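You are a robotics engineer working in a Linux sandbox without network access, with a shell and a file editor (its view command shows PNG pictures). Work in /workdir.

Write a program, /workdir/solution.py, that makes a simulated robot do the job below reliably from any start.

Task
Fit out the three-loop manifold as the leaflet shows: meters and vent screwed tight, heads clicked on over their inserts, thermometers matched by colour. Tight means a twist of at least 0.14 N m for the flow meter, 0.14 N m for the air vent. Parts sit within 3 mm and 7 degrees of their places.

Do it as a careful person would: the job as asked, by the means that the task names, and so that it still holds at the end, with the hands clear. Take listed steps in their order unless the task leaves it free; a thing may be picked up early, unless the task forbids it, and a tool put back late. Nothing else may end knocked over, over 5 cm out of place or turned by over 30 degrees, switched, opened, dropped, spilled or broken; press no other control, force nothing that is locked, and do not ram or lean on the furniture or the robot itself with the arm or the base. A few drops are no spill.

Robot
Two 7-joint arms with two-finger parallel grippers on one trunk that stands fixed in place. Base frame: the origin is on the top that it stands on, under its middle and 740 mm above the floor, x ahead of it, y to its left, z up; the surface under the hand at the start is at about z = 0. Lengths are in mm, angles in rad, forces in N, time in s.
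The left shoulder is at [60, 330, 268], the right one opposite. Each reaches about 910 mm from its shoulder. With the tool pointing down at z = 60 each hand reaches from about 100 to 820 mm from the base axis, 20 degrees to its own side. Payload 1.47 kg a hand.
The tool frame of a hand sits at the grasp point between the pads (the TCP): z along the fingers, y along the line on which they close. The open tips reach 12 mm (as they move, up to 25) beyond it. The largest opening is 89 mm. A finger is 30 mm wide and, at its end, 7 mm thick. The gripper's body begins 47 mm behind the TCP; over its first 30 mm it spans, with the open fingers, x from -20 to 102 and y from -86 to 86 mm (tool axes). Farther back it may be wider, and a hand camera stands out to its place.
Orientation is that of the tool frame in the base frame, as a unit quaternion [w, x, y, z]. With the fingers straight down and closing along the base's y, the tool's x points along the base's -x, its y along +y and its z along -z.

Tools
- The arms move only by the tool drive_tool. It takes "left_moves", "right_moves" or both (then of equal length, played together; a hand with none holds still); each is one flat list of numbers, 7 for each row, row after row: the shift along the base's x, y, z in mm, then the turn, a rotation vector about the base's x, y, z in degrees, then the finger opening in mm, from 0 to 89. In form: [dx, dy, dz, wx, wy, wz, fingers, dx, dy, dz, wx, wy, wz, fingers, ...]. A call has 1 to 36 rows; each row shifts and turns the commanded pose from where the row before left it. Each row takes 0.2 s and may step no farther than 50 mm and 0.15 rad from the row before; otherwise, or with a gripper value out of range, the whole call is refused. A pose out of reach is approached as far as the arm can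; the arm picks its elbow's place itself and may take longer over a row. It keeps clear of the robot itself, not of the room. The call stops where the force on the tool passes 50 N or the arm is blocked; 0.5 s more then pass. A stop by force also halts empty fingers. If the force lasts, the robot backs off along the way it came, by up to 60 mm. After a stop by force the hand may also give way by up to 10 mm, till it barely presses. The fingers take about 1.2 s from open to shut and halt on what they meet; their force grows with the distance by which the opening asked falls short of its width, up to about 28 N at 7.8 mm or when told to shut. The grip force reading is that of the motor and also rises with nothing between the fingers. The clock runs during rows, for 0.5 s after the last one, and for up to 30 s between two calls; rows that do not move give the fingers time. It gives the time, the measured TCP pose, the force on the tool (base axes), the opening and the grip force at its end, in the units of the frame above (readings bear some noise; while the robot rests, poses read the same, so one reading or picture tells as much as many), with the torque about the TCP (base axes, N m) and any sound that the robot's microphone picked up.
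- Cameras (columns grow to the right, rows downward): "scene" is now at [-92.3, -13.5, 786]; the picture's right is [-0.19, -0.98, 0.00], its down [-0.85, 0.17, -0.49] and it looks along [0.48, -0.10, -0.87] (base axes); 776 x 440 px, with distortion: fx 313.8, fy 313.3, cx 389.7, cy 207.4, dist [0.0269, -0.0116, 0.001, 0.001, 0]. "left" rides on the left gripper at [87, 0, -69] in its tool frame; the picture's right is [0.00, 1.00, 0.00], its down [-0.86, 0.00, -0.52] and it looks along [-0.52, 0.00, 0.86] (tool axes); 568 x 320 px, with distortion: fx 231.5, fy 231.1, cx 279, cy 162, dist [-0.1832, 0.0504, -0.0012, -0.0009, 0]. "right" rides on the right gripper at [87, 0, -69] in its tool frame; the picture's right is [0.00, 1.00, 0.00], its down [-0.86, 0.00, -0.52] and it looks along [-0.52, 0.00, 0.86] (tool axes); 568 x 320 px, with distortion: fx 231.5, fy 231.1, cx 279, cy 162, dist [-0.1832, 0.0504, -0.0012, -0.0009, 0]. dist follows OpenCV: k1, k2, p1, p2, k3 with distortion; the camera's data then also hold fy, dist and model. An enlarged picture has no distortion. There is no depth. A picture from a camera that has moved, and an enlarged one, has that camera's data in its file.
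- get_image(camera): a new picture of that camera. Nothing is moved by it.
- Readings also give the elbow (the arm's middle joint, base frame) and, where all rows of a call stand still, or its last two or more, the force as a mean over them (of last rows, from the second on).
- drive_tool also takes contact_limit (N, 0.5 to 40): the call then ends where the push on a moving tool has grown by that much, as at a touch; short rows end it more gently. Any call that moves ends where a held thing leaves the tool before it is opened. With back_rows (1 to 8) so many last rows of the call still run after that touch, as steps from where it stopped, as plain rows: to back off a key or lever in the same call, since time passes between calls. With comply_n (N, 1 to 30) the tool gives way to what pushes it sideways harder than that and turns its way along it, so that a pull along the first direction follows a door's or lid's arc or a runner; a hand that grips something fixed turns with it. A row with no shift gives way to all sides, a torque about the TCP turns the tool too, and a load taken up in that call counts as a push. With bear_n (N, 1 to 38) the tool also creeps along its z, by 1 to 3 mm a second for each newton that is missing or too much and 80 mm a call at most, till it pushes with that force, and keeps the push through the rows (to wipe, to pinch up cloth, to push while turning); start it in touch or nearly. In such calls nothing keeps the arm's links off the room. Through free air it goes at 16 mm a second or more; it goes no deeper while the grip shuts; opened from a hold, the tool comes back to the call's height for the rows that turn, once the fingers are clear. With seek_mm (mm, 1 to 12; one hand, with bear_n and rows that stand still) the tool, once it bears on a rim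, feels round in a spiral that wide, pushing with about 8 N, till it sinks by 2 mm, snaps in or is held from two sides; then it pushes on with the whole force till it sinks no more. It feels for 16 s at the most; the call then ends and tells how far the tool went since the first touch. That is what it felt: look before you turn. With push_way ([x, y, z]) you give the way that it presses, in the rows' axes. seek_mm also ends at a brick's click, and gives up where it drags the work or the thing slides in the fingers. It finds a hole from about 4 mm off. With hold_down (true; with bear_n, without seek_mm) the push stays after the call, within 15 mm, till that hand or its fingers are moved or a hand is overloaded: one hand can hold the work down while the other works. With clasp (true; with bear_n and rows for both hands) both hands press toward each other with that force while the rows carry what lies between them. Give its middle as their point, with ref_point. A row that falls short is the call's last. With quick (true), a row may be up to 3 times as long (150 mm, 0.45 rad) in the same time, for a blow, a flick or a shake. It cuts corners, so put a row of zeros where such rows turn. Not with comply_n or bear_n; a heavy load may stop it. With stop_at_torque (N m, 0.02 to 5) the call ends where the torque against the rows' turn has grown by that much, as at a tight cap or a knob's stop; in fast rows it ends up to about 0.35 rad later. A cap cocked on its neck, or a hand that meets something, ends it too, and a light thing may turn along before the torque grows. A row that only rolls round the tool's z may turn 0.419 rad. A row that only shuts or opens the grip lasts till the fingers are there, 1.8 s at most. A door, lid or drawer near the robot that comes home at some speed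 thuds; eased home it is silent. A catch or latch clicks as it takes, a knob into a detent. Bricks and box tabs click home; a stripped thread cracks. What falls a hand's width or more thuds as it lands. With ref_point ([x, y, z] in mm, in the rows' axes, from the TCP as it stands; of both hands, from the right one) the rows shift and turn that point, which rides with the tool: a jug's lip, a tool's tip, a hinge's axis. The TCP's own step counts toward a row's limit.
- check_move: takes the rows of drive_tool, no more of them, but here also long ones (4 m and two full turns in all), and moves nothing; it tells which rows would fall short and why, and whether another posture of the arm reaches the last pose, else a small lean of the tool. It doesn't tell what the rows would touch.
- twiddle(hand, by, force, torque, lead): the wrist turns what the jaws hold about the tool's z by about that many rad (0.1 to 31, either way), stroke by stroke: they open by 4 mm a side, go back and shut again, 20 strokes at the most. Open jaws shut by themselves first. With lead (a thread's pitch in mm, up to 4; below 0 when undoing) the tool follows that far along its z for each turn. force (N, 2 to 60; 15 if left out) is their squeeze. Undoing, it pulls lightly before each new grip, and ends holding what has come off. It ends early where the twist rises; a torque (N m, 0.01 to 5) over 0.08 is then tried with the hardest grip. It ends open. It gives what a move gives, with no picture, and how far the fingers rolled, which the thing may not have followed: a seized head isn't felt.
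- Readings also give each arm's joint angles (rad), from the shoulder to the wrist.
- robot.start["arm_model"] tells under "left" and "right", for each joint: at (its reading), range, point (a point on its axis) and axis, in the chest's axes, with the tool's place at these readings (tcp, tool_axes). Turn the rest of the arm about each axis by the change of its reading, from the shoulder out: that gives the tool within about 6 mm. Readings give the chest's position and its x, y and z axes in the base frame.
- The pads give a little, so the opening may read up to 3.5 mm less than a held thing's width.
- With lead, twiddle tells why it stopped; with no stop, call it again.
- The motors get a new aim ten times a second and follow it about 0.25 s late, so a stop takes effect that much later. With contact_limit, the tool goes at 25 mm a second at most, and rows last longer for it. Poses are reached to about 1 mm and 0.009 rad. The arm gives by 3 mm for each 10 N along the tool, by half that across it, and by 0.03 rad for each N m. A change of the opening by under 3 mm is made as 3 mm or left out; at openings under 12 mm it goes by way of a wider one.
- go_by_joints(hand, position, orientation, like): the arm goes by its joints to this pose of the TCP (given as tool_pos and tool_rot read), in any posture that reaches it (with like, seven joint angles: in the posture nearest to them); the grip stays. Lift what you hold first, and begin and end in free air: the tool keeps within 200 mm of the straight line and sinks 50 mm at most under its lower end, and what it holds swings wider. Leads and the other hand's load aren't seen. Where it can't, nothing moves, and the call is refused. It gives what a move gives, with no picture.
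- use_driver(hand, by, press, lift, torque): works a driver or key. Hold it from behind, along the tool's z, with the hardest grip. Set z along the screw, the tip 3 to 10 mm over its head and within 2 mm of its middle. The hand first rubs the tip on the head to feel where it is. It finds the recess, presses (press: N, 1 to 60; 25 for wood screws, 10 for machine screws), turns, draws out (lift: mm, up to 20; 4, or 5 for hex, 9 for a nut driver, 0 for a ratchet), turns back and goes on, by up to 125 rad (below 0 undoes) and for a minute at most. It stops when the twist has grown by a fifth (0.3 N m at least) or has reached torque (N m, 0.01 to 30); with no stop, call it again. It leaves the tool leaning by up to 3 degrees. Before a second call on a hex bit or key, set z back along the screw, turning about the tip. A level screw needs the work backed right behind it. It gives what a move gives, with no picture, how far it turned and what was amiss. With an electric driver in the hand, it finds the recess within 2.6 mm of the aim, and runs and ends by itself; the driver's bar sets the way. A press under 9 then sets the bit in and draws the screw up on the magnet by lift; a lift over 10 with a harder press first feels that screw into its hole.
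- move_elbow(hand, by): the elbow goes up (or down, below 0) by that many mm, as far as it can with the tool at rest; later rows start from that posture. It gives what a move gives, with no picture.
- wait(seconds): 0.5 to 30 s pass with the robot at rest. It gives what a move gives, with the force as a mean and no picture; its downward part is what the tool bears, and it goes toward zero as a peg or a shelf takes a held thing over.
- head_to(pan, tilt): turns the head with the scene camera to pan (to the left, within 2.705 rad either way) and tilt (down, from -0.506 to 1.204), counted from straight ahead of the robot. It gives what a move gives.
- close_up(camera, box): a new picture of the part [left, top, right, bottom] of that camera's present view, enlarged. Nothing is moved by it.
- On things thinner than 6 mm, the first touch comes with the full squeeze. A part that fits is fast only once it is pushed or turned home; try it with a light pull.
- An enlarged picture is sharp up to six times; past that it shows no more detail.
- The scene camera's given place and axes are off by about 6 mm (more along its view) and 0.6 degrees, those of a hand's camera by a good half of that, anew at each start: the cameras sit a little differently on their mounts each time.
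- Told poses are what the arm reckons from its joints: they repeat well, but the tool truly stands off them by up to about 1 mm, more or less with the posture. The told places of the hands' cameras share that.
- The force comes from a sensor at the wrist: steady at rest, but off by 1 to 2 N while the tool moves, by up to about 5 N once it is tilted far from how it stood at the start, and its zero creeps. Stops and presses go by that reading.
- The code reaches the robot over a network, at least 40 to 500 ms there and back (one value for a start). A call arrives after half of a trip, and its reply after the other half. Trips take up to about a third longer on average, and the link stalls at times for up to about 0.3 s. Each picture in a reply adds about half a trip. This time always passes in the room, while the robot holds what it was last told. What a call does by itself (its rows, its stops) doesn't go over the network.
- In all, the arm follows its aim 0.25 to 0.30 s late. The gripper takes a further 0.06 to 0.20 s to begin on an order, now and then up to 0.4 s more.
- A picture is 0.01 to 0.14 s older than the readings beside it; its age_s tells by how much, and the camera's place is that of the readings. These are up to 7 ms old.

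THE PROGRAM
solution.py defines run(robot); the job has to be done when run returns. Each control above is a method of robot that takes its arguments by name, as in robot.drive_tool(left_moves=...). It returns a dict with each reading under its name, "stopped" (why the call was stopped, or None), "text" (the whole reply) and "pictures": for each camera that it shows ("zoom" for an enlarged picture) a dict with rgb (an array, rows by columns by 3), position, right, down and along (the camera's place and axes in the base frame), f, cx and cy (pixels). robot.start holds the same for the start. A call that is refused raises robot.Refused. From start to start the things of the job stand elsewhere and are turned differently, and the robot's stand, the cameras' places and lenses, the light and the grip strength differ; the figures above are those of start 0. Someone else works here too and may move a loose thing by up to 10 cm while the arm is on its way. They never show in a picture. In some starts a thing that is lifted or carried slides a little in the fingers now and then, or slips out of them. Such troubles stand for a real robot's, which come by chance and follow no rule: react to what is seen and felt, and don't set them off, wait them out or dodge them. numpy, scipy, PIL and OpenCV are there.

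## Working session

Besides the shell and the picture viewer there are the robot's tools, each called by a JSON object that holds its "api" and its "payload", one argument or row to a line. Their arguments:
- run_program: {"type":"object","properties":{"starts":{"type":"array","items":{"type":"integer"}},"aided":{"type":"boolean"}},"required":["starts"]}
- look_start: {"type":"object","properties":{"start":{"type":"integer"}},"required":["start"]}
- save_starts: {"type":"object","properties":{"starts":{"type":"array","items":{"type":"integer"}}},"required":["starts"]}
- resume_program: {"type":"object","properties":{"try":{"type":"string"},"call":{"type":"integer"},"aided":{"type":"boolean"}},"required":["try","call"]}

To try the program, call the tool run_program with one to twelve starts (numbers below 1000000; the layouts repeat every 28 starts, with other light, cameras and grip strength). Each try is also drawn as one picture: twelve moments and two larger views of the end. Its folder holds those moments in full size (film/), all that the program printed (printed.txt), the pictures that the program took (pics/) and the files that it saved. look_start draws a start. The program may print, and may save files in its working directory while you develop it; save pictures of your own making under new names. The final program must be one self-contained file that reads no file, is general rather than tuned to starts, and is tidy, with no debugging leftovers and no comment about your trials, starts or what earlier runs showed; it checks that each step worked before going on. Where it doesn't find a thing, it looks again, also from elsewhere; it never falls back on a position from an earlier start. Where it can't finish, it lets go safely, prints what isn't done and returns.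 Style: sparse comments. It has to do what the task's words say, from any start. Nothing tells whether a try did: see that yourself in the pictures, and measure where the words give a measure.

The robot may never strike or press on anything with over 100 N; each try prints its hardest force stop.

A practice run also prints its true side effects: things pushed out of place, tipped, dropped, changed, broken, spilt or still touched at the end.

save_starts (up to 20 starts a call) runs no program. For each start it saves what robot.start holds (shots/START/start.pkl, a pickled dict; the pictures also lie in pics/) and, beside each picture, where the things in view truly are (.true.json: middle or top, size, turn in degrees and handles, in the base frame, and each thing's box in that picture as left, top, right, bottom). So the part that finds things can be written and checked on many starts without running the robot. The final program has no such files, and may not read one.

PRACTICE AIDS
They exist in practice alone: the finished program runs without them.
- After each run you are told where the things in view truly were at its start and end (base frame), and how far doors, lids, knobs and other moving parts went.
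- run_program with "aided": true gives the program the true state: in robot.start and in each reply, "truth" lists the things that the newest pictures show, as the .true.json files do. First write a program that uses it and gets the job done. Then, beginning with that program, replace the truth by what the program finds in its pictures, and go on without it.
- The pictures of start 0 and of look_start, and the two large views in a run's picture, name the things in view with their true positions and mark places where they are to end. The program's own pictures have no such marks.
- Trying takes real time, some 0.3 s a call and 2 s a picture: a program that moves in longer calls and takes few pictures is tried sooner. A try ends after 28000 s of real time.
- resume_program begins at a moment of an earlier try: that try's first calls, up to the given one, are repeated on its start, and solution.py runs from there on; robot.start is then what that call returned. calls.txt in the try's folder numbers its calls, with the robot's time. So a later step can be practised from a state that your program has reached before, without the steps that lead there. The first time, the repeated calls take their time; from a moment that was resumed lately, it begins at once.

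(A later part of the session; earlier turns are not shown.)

```bash
cd /workdir && cat src/5_motion.py && cat src/4_body.py
```

```text
# ---------------------------------------------------------------- moving

LOOSE_LAYER = box((-100, 900), (-900, 900), (0, 55))
BERTH = 22


class Arm:
    """One arm with its gripper and camera; obstacles() tells what it has to keep clear of."""

    def __init__(self, link, hand, obstacles):
        self.link, self.hand, self.obstacles = link, hand, obstacles
        self.side = 1 if hand == "left" else -1
        self.shoulder = SHOULDERS[hand]
        self.other = None
        self.opening = self.gap
        self.hold, self.above, self.missed = None, None, []
        self.mount, self.gain = np.zeros(6), np.ones(3)
        aside = postures(hand, self.shoulder + vec(-20, self.side * 400, 90), spin(2, -self.side * np.pi / 2) @ DOWN)
        self.rest = aside[strain(aside).argmin()]

    @property
    def pose(self):
        w, x, y, z = self.link.state[self.hand + "_tool_rot"]
        return np.array(self.link.state[self.hand + "_tool_pos"], float), Rotation.from_quat([x, y, z, w]).as_matrix()

    @property
    def joints(self):
        return np.array(self.link.state[self.hand + "_joint angles"], float)

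    @property
    def gap(self):
        return min(self.link.state[self.hand + "_finger_gap"], WIDEST)

    @property
    def force(self):
        return np.array(self.link.state[self.hand + "_ft_force"], float)

    @property
    def is_parked(self):
        return norm(self.pose[0] - link_frames(self.hand, self.rest)[7][0]) < 10

    def shapes(self, q):
        """The arm and its gripper in this posture, with the berth that the other arm gives them."""
        frames = link_frames(self.hand, q)
        centres, _ = arm_balls(self.hand, q)
        p, R = frames[7]
        return [rod(self.shoulder - 110 * Z, self.shoulder + 110 * Z, 140), rod(self.shoulder, centres[2], 135),
                rod(centres[2] - 90 * Z, centres[2] + 100 * Z, 135), rod(centres[3], frames[5][0], 100),
                rod(frames[5][0], centres[8], 85), rod(p - R[:, 2] * 300, p - R[:, 2] * 50, 80),
                box((-50, 122), (-96, 96), (-110, 35)).moved(p, R)]

    def room(self, q, balls, shapes):
        """The clearance of postures (n, 7), with the hand covered by these balls."""
        centres, radii = arm_balls(self.hand, q)
        hand = carried(balls, *link_frames(self.hand, q)[7])
        upper = norm(hand[:, :, None] - centres[:, None, :3], axis=-1) - balls[:, 3:] - radii[:3]
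        return np.min([clearance(shapes + TRUNK, hand, balls[:, 3], 30), upper.min((1, 2)),
                       clearance(shapes + TRUNK, centres[:, 3:], radii[3:], 30),
                       clearance(shapes + TRUNK[:4], centres[:, :3], radii[:3], 30)], 0)

    def posture(self, p, R, near=None, pull=0.05):
        """The best free posture for a tool pose while the other arm is parked, with its cost; or None and infinity."""
        q = postures(self.hand, p, R)
        cost = strain(q) + pull * ((q - (self.joints if near is None else near)) ** 2).sum(1)
        order = np.argsort(cost)[:48:2]
        if len(order):
            room = self.room(q[order], hand_balls(60)[-24:], self.obstacles() + self.other.shapes(self.other.rest))
            cost = np.where(room > 0, cost[order] + 0.02 * np.maximum(12 - room, 0), np.inf)
            if np.isfinite(cost.min()):
                return q[order[cost.argmin()]], cost.min()
        return None, np.inf

    def travel_room(self, q):
        balls = hand_balls(self.gap)
        balls = np.vstack([balls[::2], balls[-24:]] + ([self.hold.balls] if self.hold else []))
        return self.room(q, balls, self.obstacles() + self.other.shapes(self.other.joints) + [LOOSE_LAYER])

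    def is_free(self, a, b):
        """Whether the way between two postures is roomy; near its ends it may be as tight as they are."""
        q = np.linspace(a, b, int(np.abs(b - a).max() / 0.04) + 3)
        room, tool = self.travel_room(q), link_frames(self.hand, q)[7][0]
        needed = np.min([room[end] - 3 + 0.15 * norm(tool - tool[end], axis=1) for end in (0, -1)], 0)
        return (room >= np.minimum(needed, BERTH)).all()

    def stops_near(self, q):
        """Roomy postures above and round this one, through which the arm may come or go."""
        p, R = link_frames(self.hand, q)[7]
        middle = self.shoulder + 330 * unit((p - self.shoulder) * (1, 1, 0)) + 110 * Z
        upright = between(R[:, 2], -Z) @ R
        poses = [(p + 70 * Z, R), (p + 160 * Z, R), (p + 130 * Z, upright), (middle, upright), (middle, R)]
        poses += [(p + 150 * heading(azimuth, 0.8), R) for azimuth in rad(np.arange(0, 360, 60))]
        found = [self.posture(*pose, near=q, pull=1.0)[0] for pose in poses]
        return [q for q in found if q is not None and self.travel_room(q[None])[0] > BERTH / 2]

    def routes(self, goal):
        """Gives free ways to a posture, the shortest first, as the postures to pass through."""
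        if self.is_free(self.joints, goal):
            yield [goal]
        stops = np.array([self.joints, goal] + self.stops_near(self.joints) + self.stops_near(goal))
        lengths = np.abs(stops[:, None] - stops).max(2) + 0.7
        lengths[0, 1] = 0
        is_open = cache(lambda a, b: self.is_free(stops[a], stops[b]))
        while True:
            before, path = dijkstra(lengths, indices=0, return_predecessors=True)[1], [1]
            if before[1] < 0:
                return
            while path[0]:
                path.insert(0, before[path[0]])
            legs = list(zip(path, path[1:]))
            blocked = [leg for leg in legs if not is_open(*leg)]
            if not blocked:
                yield list(stops[path[1:]])
            for leg in blocked or [max(legs, key=lambda leg: lengths[leg])]:
                lengths[leg] = 0

    def rows_along(self, a, b, most=None):
        """Rows that lead the tool the way it takes when the joints move evenly from posture a to b."""
        p, R = link_frames(self.hand, np.linspace(a, b, 400))[7]
        turns = Rotation.from_matrix(R)
        steps = np.maximum(norm(np.diff(p, axis=0), axis=1) / 42, (turns[1:] * turns[:-1].inv()).magnitude() / 0.125)
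        way = np.concatenate([[0], np.cumsum(steps + 1e-9)])
        count = min(int(way[-1]) + 1, most or 999)
        marks = np.interp(np.linspace(0, way[-1], count + 1), way, np.arange(len(way))).round().astype(int)
        twists = (turns[marks[1:]] * turns[marks[:-1]].inv()).as_rotvec(degrees=True)
        return np.hstack([np.diff(p[marks], axis=0), twists, np.full((count, 1), self.opening)]).ravel().tolist()

    def follow(self, q):
        """Leads the tool to where a posture has it, then swings the elbow into that posture."""
        rows = self.rows_along(self.joints, q)
        for k in range(0, len(rows), 36 * 7):
            stopped = self.drive(rows[k:k + 36 * 7])["stopped"]
            if stopped:
                raise Trouble(f"the {self.hand} arm did not get there: {stopped}")
        p, R = link_frames(self.hand, q)[7]
        if norm(self.pose[0] - p) > 8:
            raise Trouble(f"the {self.hand} arm fell short")
        if np.abs(self.joints - q).max() > 0.25 and self.is_free(self.joints, q):
            x, y, z, w = Rotation.from_matrix(R).as_quat().tolist()
            with suppress(Trouble):
                self.link.call("go_by_joints", hand=self.hand, position=p.tolist(), orientation=[w, x, y, z],
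                               like=q.tolist())

    def travel(self, goal):
        """Goes to a posture by a route that is free and that the arm can follow."""
        self.withdraw()
        for route in islice(self.routes(goal), 3):
            legs = list(zip([self.joints] + route, route))
            if self.can_drive([value for a, b in legs for value in self.rows_along(a, b, 36 // len(legs))]):
                for a, b in legs:
                    for q in np.linspace(a, b, int(abs(b[0] - a[0]) / 1.4) + 2)[1:]:
                        self.follow(q)
                return
        raise Trouble(f"the {self.hand} arm has no free way")

    def park(self):
        if not self.is_parked:
            self.travel(self.rest)

    def go(self, q):
        self.other.park()
        self.travel(q)

    def hover(self, stand):
        """Goes to the place from which the hand comes straight down to a stand."""
        self.missed.append(stand)
        q, _ = self.posture(stand.p + stand.rise * way_up(stand.R), stand.R, near=stand.q, pull=2.0)
        if q is None:
            raise Trouble(f"the {self.hand} arm cannot reach {stand.p.round()}")
        self.go(q)
        if not self.can_drive(self.rows_to(stand.p, stand.R)):
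            raise Trouble(f"the {self.hand} arm cannot come down at {stand.p.round()}")
        self.missed.pop()
        self.above = self.pose[0][2]

    def misses_near(self, p, R):
        """How often the arm has failed to get to a tool pose like this one."""
        return sum(norm(stand.p - p) < 40 and norm(rotvec(stand.R @ R.T)) < 0.45 for stand in self.missed)

    def withdraw(self):
        """Rises to the height at which the hand last hovered."""
        if self.above is not None:
            p, R = self.pose
            if p[2] < self.above - 3:
                way = way_up(R)
                if self.glide(p + way * (self.above - p[2]) / way[2], step=10, contact_limit=15):
                    raise Trouble(f"the {self.hand} hand was stopped on its way up")
            self.above = None

    def rows_to(self, p, R=None, step=30.0):
        here, now = self.pose
        twist = np.zeros(3) if R is None else rotvec(R @ now.T)
        count = int(np.ceil(np.clip(max(norm(p - here) / step, norm(twist) / 0.12), 1, 36)))
        return [*((p - here) / count).tolist(), *np.degrees(twist / count).tolist(), float(self.opening)] * count

    def drive(self, rows, **options):
        return self.link.call("drive_tool", **{self.hand + "_moves": rows}, **options)

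    def can_drive(self, rows):
        with suppress(Trouble):
            return "every row is in reach" in self.link.call("check_move", **{self.hand + "_moves": rows})["text"]
        return False

    def glide(self, p, R=None, step=30.0, **options):
        """Moves the tool straight; tells why it was stopped, if it was."""
        return self.drive(self.rows_to(p, R, step), **options)["stopped"]

    def push(self, depth, force):
        """Pushes straight down, giving way sideways, until it bears with that force."""
        return self.drive(self.rows_to(self.pose[0] - depth * Z, step=1.5), contact_limit=force, comply_n=1.5)

    def press(self, force, depth):
        """Presses down step by step, easing sideways, until it bears with the force or has sunk so deep.

        It lets up again, and tells whether something snapped in.
        """
        start, idle, shift, snapped = self.pose[0], self.force, np.zeros(3), False
        while shift[2] > -50 and start[2] - self.pose[0][2] < depth:
            load = self.force - idle
            if load[2] > (0.6 * force if snapped else force):
                break
            step = vec(*np.clip(0.3 * load[:2], -1.5, 1.5), -2)
            reply = self.drive(self.rows_to(self.pose[0] + step))
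            shift += step
            snapped |= "snap" in reply["text"]
            if reply["stopped"]:
                return snapped
        self.glide(2 * self.pose[0] - start - shift, step=8)
        return snapped

    def grip(self, opening):
        if abs(opening - self.opening) > 1:
            self.opening = opening
            self.drive([0.0] * 6 + [float(opening)])
        return self.gap

    def view(self, point, half_height):
        """An enlarged picture round a point, so many mm up and down from it."""
        p, R = self.pose
        seen = (point - p) @ R - LENS
        depth = max(seen @ GAZE, 30)
        frame = self.link.robot.start["pictures"][self.hand]
        size = vec(*frame["rgb"].shape[1::-1])
        slope = vec(seen[1], seen @ np.cross(GAZE, Y)) / depth
        middle = vec(frame["cx"], frame["cy"]) + frame["f"] * slope * (1 - 0.17 * min(slope @ slope, 1))
        half = size * min(frame["f"] * half_height / depth / size[1], 0.5)
        middle = np.clip(middle, half, size - half)
        reply = self.link.call("close_up", camera=self.hand, box=[*(middle - half).tolist(), *(middle + half).tolist()])
        fingers = [shape.moved(p, R) for shape in finger_shapes(self.gap)]
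        return View(next(iter(reply["pictures"].values())), self.hand, self.gain, self.mount, fingers)

    def aim(self, point, reach, slants, bearings=range(-135, 181, 45), away=()):
        """Puts the camera so far from a point, looking at it with one of the slants from the vertical.

        bearings are the choices for the side that the camera's top faces, from the outward direction;
        both are in degrees. The place keeps apart from the eyes given as away.
        """
        outward = np.arctan2(*(point - self.shoulder)[1::-1])
        marks = point + grid((-14, 0, 14), (-14, 0, 14), [6])
        walls = [shape for shape in self.obstacles() + TRUNK if shape.distance(point[None])[0] > 3]
        balls = hand_balls(WIDEST)
        choices = []
        for rank, slant in enumerate(rad(slants)):
            for bearing in rad(bearings):
                R = spin(2, outward + bearing + np.pi) @ DOWN @ spin(1, np.arctan2(-GAZE[0], GAZE[2]) - slant)
                eye = point - R @ GAZE * reach
                p = eye - R @ LENS
                is_clear = clearance(walls, carried(balls, p, R), balls[:, 3], BERTH) == BERTH
                if is_clear and all(norm(eye - other) > 0.33 * reach for other in away):
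                    q, cost = self.posture(p, R, pull=0.15)
                    if q is not None:
                        choices.append((cost + 0.8 * rank + 5 * hidden(walls, marks, eye, 0, 8, reach).mean(), q))
            if choices and min(cost for cost, _ in choices) < 2.0 + 0.8 * rank:
                break
        for _, q in sorted(choices, key=lambda choice: choice[0])[:3]:
            try:
                return self.go(q)
            except Trouble:
                continue
        raise Trouble(f"the {self.hand} camera cannot be aimed at {point.round()}")


class Link:
    """The line to the robot; keeps the latest readings."""

    def __init__(self, robot):
        self.robot, self.state = robot, robot.start

    def call(self, name, **arguments):
        try:
            reply = getattr(self.robot, name)(**arguments)
        except self.robot.Refused as refusal:
            raise Trouble(f"{name} was refused: {refusal}") from None
        if "left_tool_pos" in reply:
            self.state = reply
        return reply


# ---------------------------------------------------------------- the robot's body

SHOULDERS = {"left": vec(60, 330, 268), "right": vec(60, -330, 268)}
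JOINT_SIGNS = {"left": vec(-1, 1, -1, 1, -1, 1, -1), "right": np.ones(7)}
JOINT_LOW = vec(-2.7, -1.6, -1.8, 0.45, -2.4, -0.9, -2.7)
JOINT_HIGH = vec(2.7, 1.9, 1.8, 3.05, 2.4, 2.6, 2.7)
LINKS = np.array([[0, 0, 0], [0, 0, 293], [52.5, 0, 0], [-77.5, 0, 342.5], [0, 0, 0], [-76, 0, 97], [0, 0, 149.8]])
FLANGE_TO_TOOL = vec(-1, -1, 1)
LENS, GAZE = vec(87, 0, -69), unit(vec(-0.517, 0, 0.856))
PAD_HALF_WIDTH, PAD_LENGTH, WIDEST = 15.5, 39.0, 89.0

# Balls that cover the arm: link, place in the link's frame, radius. The first three are the upper arm.
ARM_BALLS = np.array([[1, 0, 0, 100, 75], [1, 0, 0, 190, 75], [3, 0, 0, 0, 90], [3, -50, 0, 75, 70],
                      [3, -77, 0, 145, 58], [3, -77, 0, 210, 58], [3, -77, 0, 275, 62], [3, -77, 0, 342, 68],
                      [5, -76, 0, 0, 52], [5, -76, 0, 50, 46]])
TRUNK = [rod((0, 0, 0), (0, 0, 55), 62), box((-60, 27), (-35, 35), (0, 130)), rod((-8, 0, 130), (-140, 0, 640), 28),
         rod((-130, 0, 660), (-130, 0, 860), 90)]
for _shoulder in SHOULDERS.values():
    TRUNK += [rod(_shoulder * (1, 1, 0), _shoulder - 95 * Z, 68), rod(_shoulder - 95 * Z, _shoulder + 50 * Z, 84)]


def link_frames(hand, q):
    """Origins and axes of the seven links and, last, of the tool, for joint angles (..., 7)."""
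    q = np.asarray(q, float) * JOINT_SIGNS[hand]
    p, R = np.broadcast_to(SHOULDERS[hand], q.shape[:-1] + (3,)), np.eye(3)
    frames = []
    for k, link in enumerate(LINKS):
        R = R @ spin(2 - k % 2, q[..., k])
        frames.append((p, R))
        p = p + R @ link
    return frames + [(p, R * FLANGE_TO_TOOL)]


def postures(hand, p, R):
    """Joint angles that reach a tool pose, sampled along the arm's spare freedom."""
    q7 = np.linspace(JOINT_LOW[6], JOINT_HIGH[6], 160)
    R6 = (R * FLANGE_TO_TOOL) @ spin(2, -q7)
    wrist = p - R[:, 2] * LINKS[6, 2] - R6 @ LINKS[5] - SHOULDERS[hand]
    upper, fore = LINKS[1] + LINKS[2], LINKS[3]
    bend = ((wrist ** 2).sum(1) - upper @ upper - fore @ fore) / (2 * norm(upper) * norm(fore))
    q4 = np.arccos(np.clip(bend, -1, 1)) + np.arctan2(upper[0], upper[2]) - np.arctan2(fore[0], fore[2])
    R4 = spin(1, q4)

    def split(v, axis):
        along = (v * axis).sum(1)
        rest = v - along[:, None] * axis
        return along, norm(rest, axis=1) + 1e-9, unit(rest)

    inner, outer = unit(upper + R4 @ fore), unit(wrist)
    fore_along, fore_across, fore_side = split(R4[:, :, 2], inner)
    hinge_along, hinge_across, hinge_side = split(R6[:, :, 1], outer)
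    swivel = -fore_along * hinge_along / (fore_across * hinge_across)
    valid = (np.abs(bend) < 1) & (np.abs(swivel) < 1)
    swivel = np.clip(swivel, -1, 1)[:, None]
    found = []
    for way in (1, -1):
        side = swivel * hinge_side + way * np.sqrt(1 - swivel ** 2) * np.cross(outer, hinge_side)
        R3 = (np.stack([outer, side, np.cross(outer, side)], -1)
              @ np.stack([inner, fore_side, np.cross(inner, fore_side)], -2))
        M = (R3 @ R4).transpose(0, 2, 1) @ R6
        q5, q6 = np.arctan2(-M[:, 0, 1], M[:, 1, 1]), np.arctan2(-M[:, 2, 0], M[:, 2, 2])
        for flip in (1, -1):
            q1 = np.arctan2(flip * R3[:, 1, 2], flip * R3[:, 0, 2])
            q2 = flip * np.arccos(np.clip(R3[:, 2, 2], -1, 1))
            q3 = np.arctan2(flip * R3[:, 2, 1], -flip * R3[:, 2, 0])
            found.append((np.stack([q1, q2, q3, q4, q5, q6, q7], 1) * JOINT_SIGNS[hand])[valid])
    q = np.vstack(found)
    return q[((q >= JOINT_LOW) & (q <= JOINT_HIGH)).all(1)]


def strain(q):
    """How far postures are from an easy one with the elbow up."""
    cramped = np.maximum(0.35 - np.minimum(q - JOINT_LOW, JOINT_HIGH - q), 0)
    return q ** 2 @ vec(0.03, 0, 0.5, 0, 0.3, 0, 0.04) + 3 * (cramped ** 2).sum(-1)


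def tip_reach(opening):
    """How far the finger tips lie beyond the TCP."""
    return np.sqrt(55 ** 2 - (opening / 2 - 9) ** 2) - 30.04


def hand_balls(opening):
    """Balls (x, y, z, radius) in the tool frame that cover the gripper; the bulky ones with some room."""
    y, z = opening / 2, tip_reach(opening)
    pivot, joint = vec(0, 35, -91), vec(0, y + 26, z - 61)
    elbow = pivot + turn(X * (0.70 - np.arcsin((y - 9) / 55))) @ vec(0, 47, 24)
    finger = [(x, y + 3.5, z - back, 3.5) for x in (-12, -6, 0, 6, 12) for back in (3.5, 9, 15, 22, 29, 35.5)]
    finger += [(x, y + out, z - 0.5, 0.5) for x in (-15, 15) for out in (0.5, 6.5)]
    finger += [(x, y + 9, z - back, 4.5) for x in (-4, 4) for back in (11, 18, 25, 32, 39)]
    finger += [(x, y + 11, z - 46, 9) for x in (-7, 7)]
    finger += [(*place + x * X, 11) for x in (-6, 6) for place in (joint, elbow, (elbow + pivot) / 2)]
    finger = np.array(finger)
    body = [(x, side, -60, 14) for x in (-11, 11) for side in (-38, -19, 0, 19, 38)]
    body += [(0, side, back, r) for back, r in ((-80, 29), (-105, 36), (-135, 42)) for side in (r - 56, 0, 56 - r)]
    body += [(0, 0, -175, 45), (-42, 0, -100, 25), (95, 0, -83, 25), (50, 0, -113, 13), (70, 0, -101, 13)]
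    return np.vstack([finger, finger * (1, -1, 1, 1), body])


def arm_balls(hand, q):
    """Centres (..., n, 3) and radii of the balls that cover the arm."""
    frames = link_frames(hand, q)
    centres = [frames[link][0] + frames[link][1] @ place for link, place in zip(ARM_BALLS[:, 0], ARM_BALLS[:, 1:4])]
    return np.stack(centres, -2), ARM_BALLS[:, 4]


def carried(balls, p, R):
    """Where balls in the tool frame are at tool poses p (..., 3), R (..., 3, 3)."""
    return p[..., None, :] + balls[:, :3] @ np.swapaxes(R, -1, -2)


def clearance(shapes, centres, radii, limit):
    """The least gap between balls (..., n) and the shapes or the table, capped at limit."""
    gaps = centres[..., 2] - radii
    for group in (radii < 12, radii >= 12):
        if group.any():
            reach = distance(shapes, centres[..., group, :], limit + radii[group].max()) - radii[group]
            gaps[..., group] = np.minimum(gaps[..., group], reach)
    return np.minimum(gaps.min(-1), limit)


def finger_shapes(opening):
    """What the fingers hide from their own camera, in the tool frame."""
    y, z = opening / 2, tip_reach(opening)
    return [shape for side in (1, -1) for shape in (
        box((-15.5, 15.5), (side * y, side * (y + 7)), (z - PAD_LENGTH, z)),
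        box((-8, 8), (side * y, side * (y + 13.5)), (z - 45, z - 7)),
        box((-15, 15), (side * (y + 2), side * (y + 36)), (-80, z - 39)))]
```

```bash
cd /workdir && cat src/1_base.py src/2_kit.py; cat dev/ed.py; cat dev/logs.py | head -80
```

```text
"""Fits out the three-loop manifold: meters, vent, inserts, heads, thermometers.

Lengths are in mm, angles in rad. Parts are found and measured by fitting their
shapes to camera pictures; a part that lies is stood up first, then taken from
above and set into its port.
"""
from contextlib import suppress
from dataclasses import dataclass, replace
from functools import cache, cached_property
from itertools import islice

import cv2
import numpy as np
from scipy.optimize import least_squares
from scipy.sparse.csgraph import dijkstra
from scipy.spatial.transform import Rotation

HANDS = ("left", "right")
X, Y, Z = np.eye(3)
DOWN = np.diag([-1.0, 1.0, -1.0])
rad = np.radians
norm = np.linalg.norm


class Trouble(Exception):
    """A step did not work; the caller looks again and tries anew."""


# ---------------------------------------------------------------- geometry

def vec(*values):
    return np.array(values, float)


def unit(v):
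    return v / np.maximum(norm(v, axis=-1, keepdims=True), 1e-9)


def turn(rotvec):
    return Rotation.from_rotvec(rotvec).as_matrix()


def rotvec(R):
    return Rotation.from_matrix(R).as_rotvec()


def spin(axis, angle):
    """Rotations about y (axis 1) or z (axis 2) for an array of angles."""
    angle = np.asarray(angle, float)
    c, s = np.cos(angle), np.sin(angle)
    one, nil = np.ones_like(c), np.zeros_like(c)
    if axis == 2:
        cells = [c, -s, nil, s, c, nil, nil, nil, one]
    else:
        cells = [c, nil, s, nil, one, nil, -s, nil, c]
    return np.stack(cells, -1).reshape(angle.shape + (3, 3))


def between(a, b):
    """The least rotation that takes unit vector a to unit vector b."""
    normal = np.cross(a, b)
    if norm(normal) < 1e-9:
        return np.eye(3) if a @ b > 0 else turn(np.pi * unit(np.cross(a, vec(0.6, 0.8, 0.01))))
    return turn(unit(normal) * np.arctan2(norm(normal), a @ b))


def angle_of(a, b):
    return np.arccos(np.clip(a @ b, -1, 1))


def heading(azimuth, tilt):
    return vec(np.sin(tilt) * np.cos(azimuth), np.sin(tilt) * np.sin(azimuth), np.cos(tilt))


def grid(*axes):
    return np.stack(np.meshgrid(*axes, indexing="ij"), -1).reshape(-1, len(axes)).astype(float)


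def sigmoid(x):
    return 0.5 + 0.5 * np.tanh(0.5 * x)


class Shape:
    """A box, or a cylinder about its own z, with a signed distance."""

    def __init__(self, centre, R, half, is_round=False):
        self.centre, self.R = np.asarray(centre, float), R
        self.half, self.is_round = np.asarray(half, float), is_round
        self.extent = np.abs(R) @ self.half

    def moved(self, p, R):
        return Shape(p + R @ self.centre, R @ self.R, self.half, self.is_round)

    def distance(self, points):
        q = np.abs((points - self.centre) @ self.R)
        if self.is_round:
            d = np.stack([np.hypot(q[:, 0], q[:, 1]), q[:, 2]], 1) - self.half[1:]
        else:
            d = q - self.half
        return norm(np.maximum(d, 0), axis=1) + np.minimum(d.max(1), 0)


def box(xs, ys, zs):
    bounds = np.sort(np.array([xs, ys, zs], float))
    return Shape(bounds.mean(1), np.eye(3), np.diff(bounds)[:, 0] / 2)


def rod(a, b, radius):
    a, b = np.asarray(a, float), np.asarray(b, float)
    return Shape((a + b) / 2, between(Z, unit(b - a)), (radius, radius, norm(b - a) / 2), True)


def distance(shapes, points, limit):
    """Signed distance of points (..., 3) to the nearest shape, capped at limit."""
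    flat = points.reshape(-1, 3)
    result = np.full(len(flat), float(limit))
    if len(flat):
        low, high = flat.min(0), flat.max(0)
        x, y, z = np.ascontiguousarray(flat.T)
        for shape in shapes:
            a, b = shape.centre - shape.extent - limit, shape.centre + shape.extent + limit
            if (a > high).any() or (b < low).any():
                continue
            near = np.flatnonzero((z < b[2]) & (y > a[1]) & (y < b[1]) & (x > a[0]) & (x < b[0]))
            if len(near):
                result[near] = np.minimum(result[near], shape.distance(flat[near]))
    return result.reshape(points.shape[:-1])


def hidden(shapes, points, eye, margin=0.0, start=2.0, reach=160.0, count=28):
    """Which points have one of the shapes between them and the eye."""
    steps = np.geomspace(start + 6, reach, count) - 6
    rays = points[:, None] + unit(eye - points)[:, None] * steps[:, None]
    return (distance(shapes, rays, max(margin, 0) + 1) < margin).any(1)


# ---------------------------------------------------------------- the kit

BRASS, RED, BLUE, PALE, GLASS, DARK, WOOD, TABLE, PAPER = range(9)


class Lathe:
    """A turned part: tiers (from, to, radius, lower and upper chamfer, colour) along z."""

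    def __init__(self, tiers, face=None, bore=0, seams=()):
        self.tiers, self.seams = tiers, seams
        self.length = tiers[-1][1]
        self.radius = max(tier[2] for tier in tiers)
        self.shapes = [rod(Z * z0, Z * z1, r) for z0, z1, r, *_ in tiers]
        line, colours = ([(0, 0), (bore, 0)], [DARK]) if bore else ([(0, 0)], [])
        for k, (z0, z1, r, low, high, colour) in enumerate(tiers):
            ledge = tiers[k - 1][5] if k and tiers[k - 1][2] > r else colour
            corners = [(r - low, z0), (r, z0 + low), (r, z1 - high), (r - high, z1)]
            for corner, paint in zip(corners, (ledge, colour, colour, colour)):
                if corner != line[-1]:
                    line.append(corner)
                    colours.append(paint)
        for r, paint in ([(face[0], colour), (0, face[1])] if face else [(0, colour)]):
            line.append((r, self.length))
            colours.append(paint)
        self.line, self.colours = np.array(line, float), colours
        self.slopes = unit(np.diff(self.line, axis=0))
        self.sprites = self.draw_sprites()

    def draw_sprites(self, count=72):
        """For 25 angles off the axis: even samples of what is seen (from the middle), their colours and the area."""
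        patches = []
        for k, (dr, dz) in enumerate(self.slopes):
            length = norm(self.line[k + 1] - self.line[k])
            rings = int(length / 2.5) + 1
            share, angle = grid((np.arange(rings) + 0.5) / rings, np.arange(0, 2 * np.pi, np.pi / 16)).T
            r, z = (self.line[k] + share[:, None] * (self.line[k + 1] - self.line[k])).T
            patches.append((np.stack([r * np.cos(angle), r * np.sin(angle), z], 1), r * np.pi / 16 * length / rings,
                            np.stack([dz * np.cos(angle), dz * np.sin(angle), 0 * z - dr], 1),
                            np.full(len(z), self.colours[k])))
        points, areas, normals, colours = (np.concatenate(column) for column in zip(*patches))
        sprites = []
        for tilt in np.linspace(0, np.pi, 25):
            toward = heading(0, tilt)
            covered = self.contains(points[:, None] + np.geomspace(1, 60, 16)[:, None] * toward, 0.3).any(1)
            total = np.cumsum(areas * np.maximum(normals @ toward, 0) * ~covered)
            chosen = np.searchsorted(total, total[-1] * (np.arange(1, count + 1) * 0.618034 % 1))
            sprites.append((points[chosen] - Z * self.length / 2, colours[chosen], total[-1]))
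        return [np.array(column) for column in zip(*sprites)]

    def rest_height(self, up):
        """The height of the middle over a level top, where up is the axis's upward part."""
        up = np.asarray(up)[..., None]
        r, z = self.line.T
        return (r * np.sqrt(np.maximum(1 - up ** 2, 0)) - (z - self.length / 2) * up).max(-1)

    def contains(self, points, margin):
        radius = np.interp(points[..., 2], self.line[:, 1] + 1e-6 * np.arange(len(self.line)), self.line[:, 0])
        return np.hypot(points[..., 0], points[..., 1]) < radius - margin

    def surface(self, step):
        """Points on the outside of the part."""
        rings = []
        for z0, z1, r, *_ in self.tiers:
            angles = np.linspace(0, 2 * np.pi, max(6, int(2 * np.pi * r / step)), endpoint=False)
            a, z = grid(angles, np.linspace(z0, z1, int((z1 - z0) / step) + 2)).T
            rings.append(np.stack([r * np.cos(a), r * np.sin(a), z], 1))
        return np.vstack(rings)

    def outline(self, eye, step):
        """Edges seen from the eye: points, tangents, ways to their own side, colours."""
        rho, phi = np.hypot(eye[0], eye[1]), np.arctan2(eye[1], eye[0])
        found = []

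        def add(r, z, angle, tangent, inward, colour):
            out = np.stack([np.cos(angle), np.sin(angle), 0 * angle], 1)
            frame = np.stack([out, np.cross(Z, out), 0 * out + Z], 1)
            points = out * np.reshape(r, (-1, 1)) + Z * np.reshape(z, (-1, 1))
            found.append((points, tangent @ frame, inward @ frame, np.full(len(out), colour)))

        for k, (dr, dz) in enumerate(self.slopes):
            (r0, z0), (r1, z1) = self.line[k:k + 2]
            lift = dz * r0 + dr * (eye[2] - z0)
            if z1 - z0 > 2.5 and abs(lift) < dz * rho:
                t = np.linspace(0.1, 0.9, int((z1 - z0) / step) + 1)
                for side in (1, -1):
                    angle = phi + side * np.arccos(lift / (dz * rho)) + 0 * t
                    add(r0 + t * (r1 - r0), z0 + t * (z1 - z0), angle, vec(dr, 0, dz), -X, self.colours[k])
            if k == 0:
                continue
            pr, pz = self.slopes[k - 1]
            angle = np.linspace(0, 2 * np.pi, int(2 * np.pi * r0 / step) + 6, endpoint=False)
            before, after = (b * (rho * np.cos(angle - phi) - r0) > a * (eye[2] - z0)
                             for a, b in ((pr, pz), (dr, dz)))
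            convex = pr * dz - pz * dr > 1e-6
            border = before & after & (self.colours[k - 1] != self.colours[k] or z0 in self.seams)
            add(r0, z0, angle[border | (convex & before & ~after)], Y, -vec(pr, 0, pz), self.colours[k - 1])
            add(r0, z0, angle[convex & after & ~before], Y, vec(dr, 0, dz), self.colours[k])
        edges = [np.concatenate(column) for column in zip(*found)]
        rays = edges[0][:, None] + unit(eye - edges[0])[:, None] * np.geomspace(1, 70, 24)[:, None]
        seen = ~self.contains(rays, 0.3).any(1)
        return [column[seen] for column in edges]


class Wires:
    """Fixed edges: circles that face up and straight lines."""

    def __init__(self, circles=(), lines=(), shapes=()):
        self.circles, self.lines, self.shapes = circles, lines, shapes

    def outline(self, eye, step):
        found = []
        for centre, r, side, colour in self.circles:
            angle = np.linspace(0, 2 * np.pi, int(2 * np.pi * r / step) + 6, endpoint=False)
            out = np.stack([np.cos(angle), np.sin(angle), 0 * angle], 1)
            found.append((centre + r * out, np.cross(Z, out), side * out, np.full(len(out), colour)))
        for a, b, inward, colour in self.lines:
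            t = np.linspace(0.04, 0.96, int(norm(b - a) / step / 3) + 3)[:, None]
            found.append((a + t * (b - a), unit(b - a) + 0 * t, inward + 0 * t, np.full(len(t), colour)))
        edges = [np.concatenate(column) for column in zip(*found)]
        seen = ~hidden(self.shapes, edges[0], eye, -0.5)
        return [column[seen] for column in edges]


@dataclass(eq=False)
class Kind:
    name: str
    body: Lathe
    colour: int     # what it is spotted by
    grips: tuple    # stretches (from, to, radius) that may be gripped, the best first
    tilts: tuple    # degrees from upright at which it rests on a level top
    sunk: float     # depth at which it stands in its holder
    caught: float   # depth under the port's mouth from which it may be let go of
    entry: float    # depth at which it rests before it is fastened
    seat: float     # depth at which it is home


def dial(name, colour):
    body = Lathe([(0, 20, 3.7, 1, 0, PALE), (20, 35, 20, 1.5, 1.5, colour)], face=(16.3, PALE))
    return Kind(name, body, colour, ((21.5, 33.5, 20),), (0, 50, 90, 180), 19.5, 8, 20, 20)


METER = Kind("flow meter", Lathe([(0, 10, 6.7, 1, 0, BRASS), (10, 27, 14, 1.5, 1.5, RED), (27, 62, 7, 0, 1.5, GLASS)]),
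             RED, ((11.5, 25.5, 14), (29, 60, 7)), (0, 54, 90, 100, 180), 10, 1.5, 5.5, 10)
VENT = Kind("air vent", Lathe([(0, 10, 5.5, 1, 0, BRASS), (10, 50, 16, 1.5, 1.5, BRASS), (50, 60, 4.5, 0, 1, DARK)]),
            BRASS, ((11.5, 48.5, 16),), (0, 90), 10, 1.5, 5.5, 10)
INSERT = Kind("valve insert", Lathe([(0, 12, 7, 1.2, 0, BRASS), (12, 26, 11.6, 1.5, 1.5, BRASS), (26, 30, 1.6, 0, 0.3, PALE)]),
              BRASS, ((13.5, 24.5, 11.6),), (0, 67, 90, 157), 12, 1.5, 2.5, 12)
HEAD = Kind("actuator head", Lathe([(0, 2.4, 20, 1, 0, PALE), (2.4, 9.9, 20, 0, 0, PALE), (9.9, 54, 20, 0, 1.5, PALE)],
                                   face=(8, BLUE), bore=13, seams=(2.4, 9.9)),
            PALE, ((2, 52, 20),), (0, 90, 180), 0, -4, 5.5, 13.5)
RED_DIAL, BLUE_DIAL = dial("red thermometer", RED), dial("blue thermometer", BLUE)
KINDS = (METER, VENT, INSERT, HEAD, RED_DIAL, BLUE_DIAL)

# The manifold's frame lies on the table under its middle loop, with x from the return to the flow bar.
LOOPS = (65, 0, -65)
PORTS = ([(METER, vec(46, y, 94.5)) for y in LOOPS] + [(VENT, vec(46, -127.7, 94.5))]
         + [(kind, vec(-46, y, 77.5)) for kind in (INSERT, HEAD) for y in LOOPS]
         + [(RED_DIAL, vec(46, 137, 100.3)), (BLUE_DIAL, vec(-46, 137, 80.3))])
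RIMS = {METER: (12.2, 9.0), VENT: (10.6, 7.5), INSERT: (12.5, 8.4), RED_DIAL: (8.8, 5.4), BLUE_DIAL: (8.8, 5.4)}
BOARD = box((-99, 99), (-180.5, 229), (0, 12))
HOLDERS = (vec(60, 85, 12), vec(25, 115, 12))
LEAFLET = vec(96.5, 210, 265)


def manifold_shapes():
    shapes = [BOARD] + [box((-86, 86), (y - 11, y + 11), (10, 15.5)) for y in (-97.5, 101)]
    for x, z, foot in ((46, 65, 6), (-46, 45, 4)):
        shapes += [box((x - 16, x + 16), (-151.5, 163), (z - 16, z + 16)), rod((x, -161, z), (x, 219, z), 14),
                   rod((x, 163, z), (x, 174, z), 16), box((x - 21, x + 21), (192, 206), (z + 10, z + 33))]
        shapes += [box((x - 16, x + 16), (y - 11, y + 11), (10, z)) for y in (-97.5, 101)]
        shapes += [rod((x, y, z), (x - 37, y, z), 10.5) for y in LOOPS]
        shapes += [rod((x, y, z), (x, y, z + 16 + foot), 16 if x < 0 else 14.5) for y in LOOPS]
    return shapes + [rod(mouth - 25 * Z, mouth, RIMS[kind][0]) for kind, mouth in PORTS if kind in RIMS]


@dataclass(eq=False)
class Part:
    kind: Kind
    p: np.ndarray
    axis: np.ndarray
    score: float = 0.0
    at_rest: bool = False
    sightings: int = 0
    failures: int = 0

    @property
    def R(self):
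        return between(Z, self.axis)

    @property
    def middle(self):
        return self.p + self.axis * self.kind.body.length / 2

    @cached_property
    def shapes(self):
        return [shape.moved(self.p, self.R) for shape in self.kind.body.shapes]
def rep(a,b):
    global s
    assert s.count(a)==1,(s.count(a),a); s=s.replace(a,b)
def cut(a,b,new):
    global s
    i=s.index(a); j=s.index(b,i); s=s[:i]+new+s[j:]
def op(n):
    global s,f
    f='/workdir/src/'+n+'.py' if '/' not in n else n; s=open(f).read()
def cl(): open(f,'w').write(s)
import sys; sys.path.insert(0,'/workdir/dev')
from util import *
exec(load_src('9'))
NAMES={k.name:k for k in KINDS}
def mkview(d):
    p,R=d['told']; v=View(dict(position=p,right=R[:,0],down=R[:,1],along=R[:,2],f=d['f'],cx=d['centre'][0],cy=d['centre'][1],rgb=cv2.imdecode(d['jpg'],1)),d['camera'],d['gain'],np.zeros(6),[Shape(*s) for s in d['blinds']])
    v.eye,v.R,v.truth=d['eye'],d['R'],d['truth']; return v
def dump(run,name):
    return pickle.load(open(glob.glob(f'/workdir/runs/{run}/dump/{name}*.pkl')[0],'rb'))
def mkpart(t): return Part(NAMES[t[0]],*t[1:])
class FakeRobot:
    def __init__(s,state): s.start=state
def mkfitter(d):
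    f=Fitter(FakeRobot(d['state'])); b=f.bench
    b.manifold,b.clutter,b.holders=([Shape(*s) for s in d[k]] for k in ('manifold','clutter','holders'))
    b.parts=[mkpart(t) for t in d['parts']]; b.overview=mkview(d['overview'])
    b.ports=[Port(NAMES[n],m,p and mkpart(p),done) for n,m,p,done in d['ports']]
    return f,min(b.parts,key=lambda p:norm(p.p-d['part'][1]))
```

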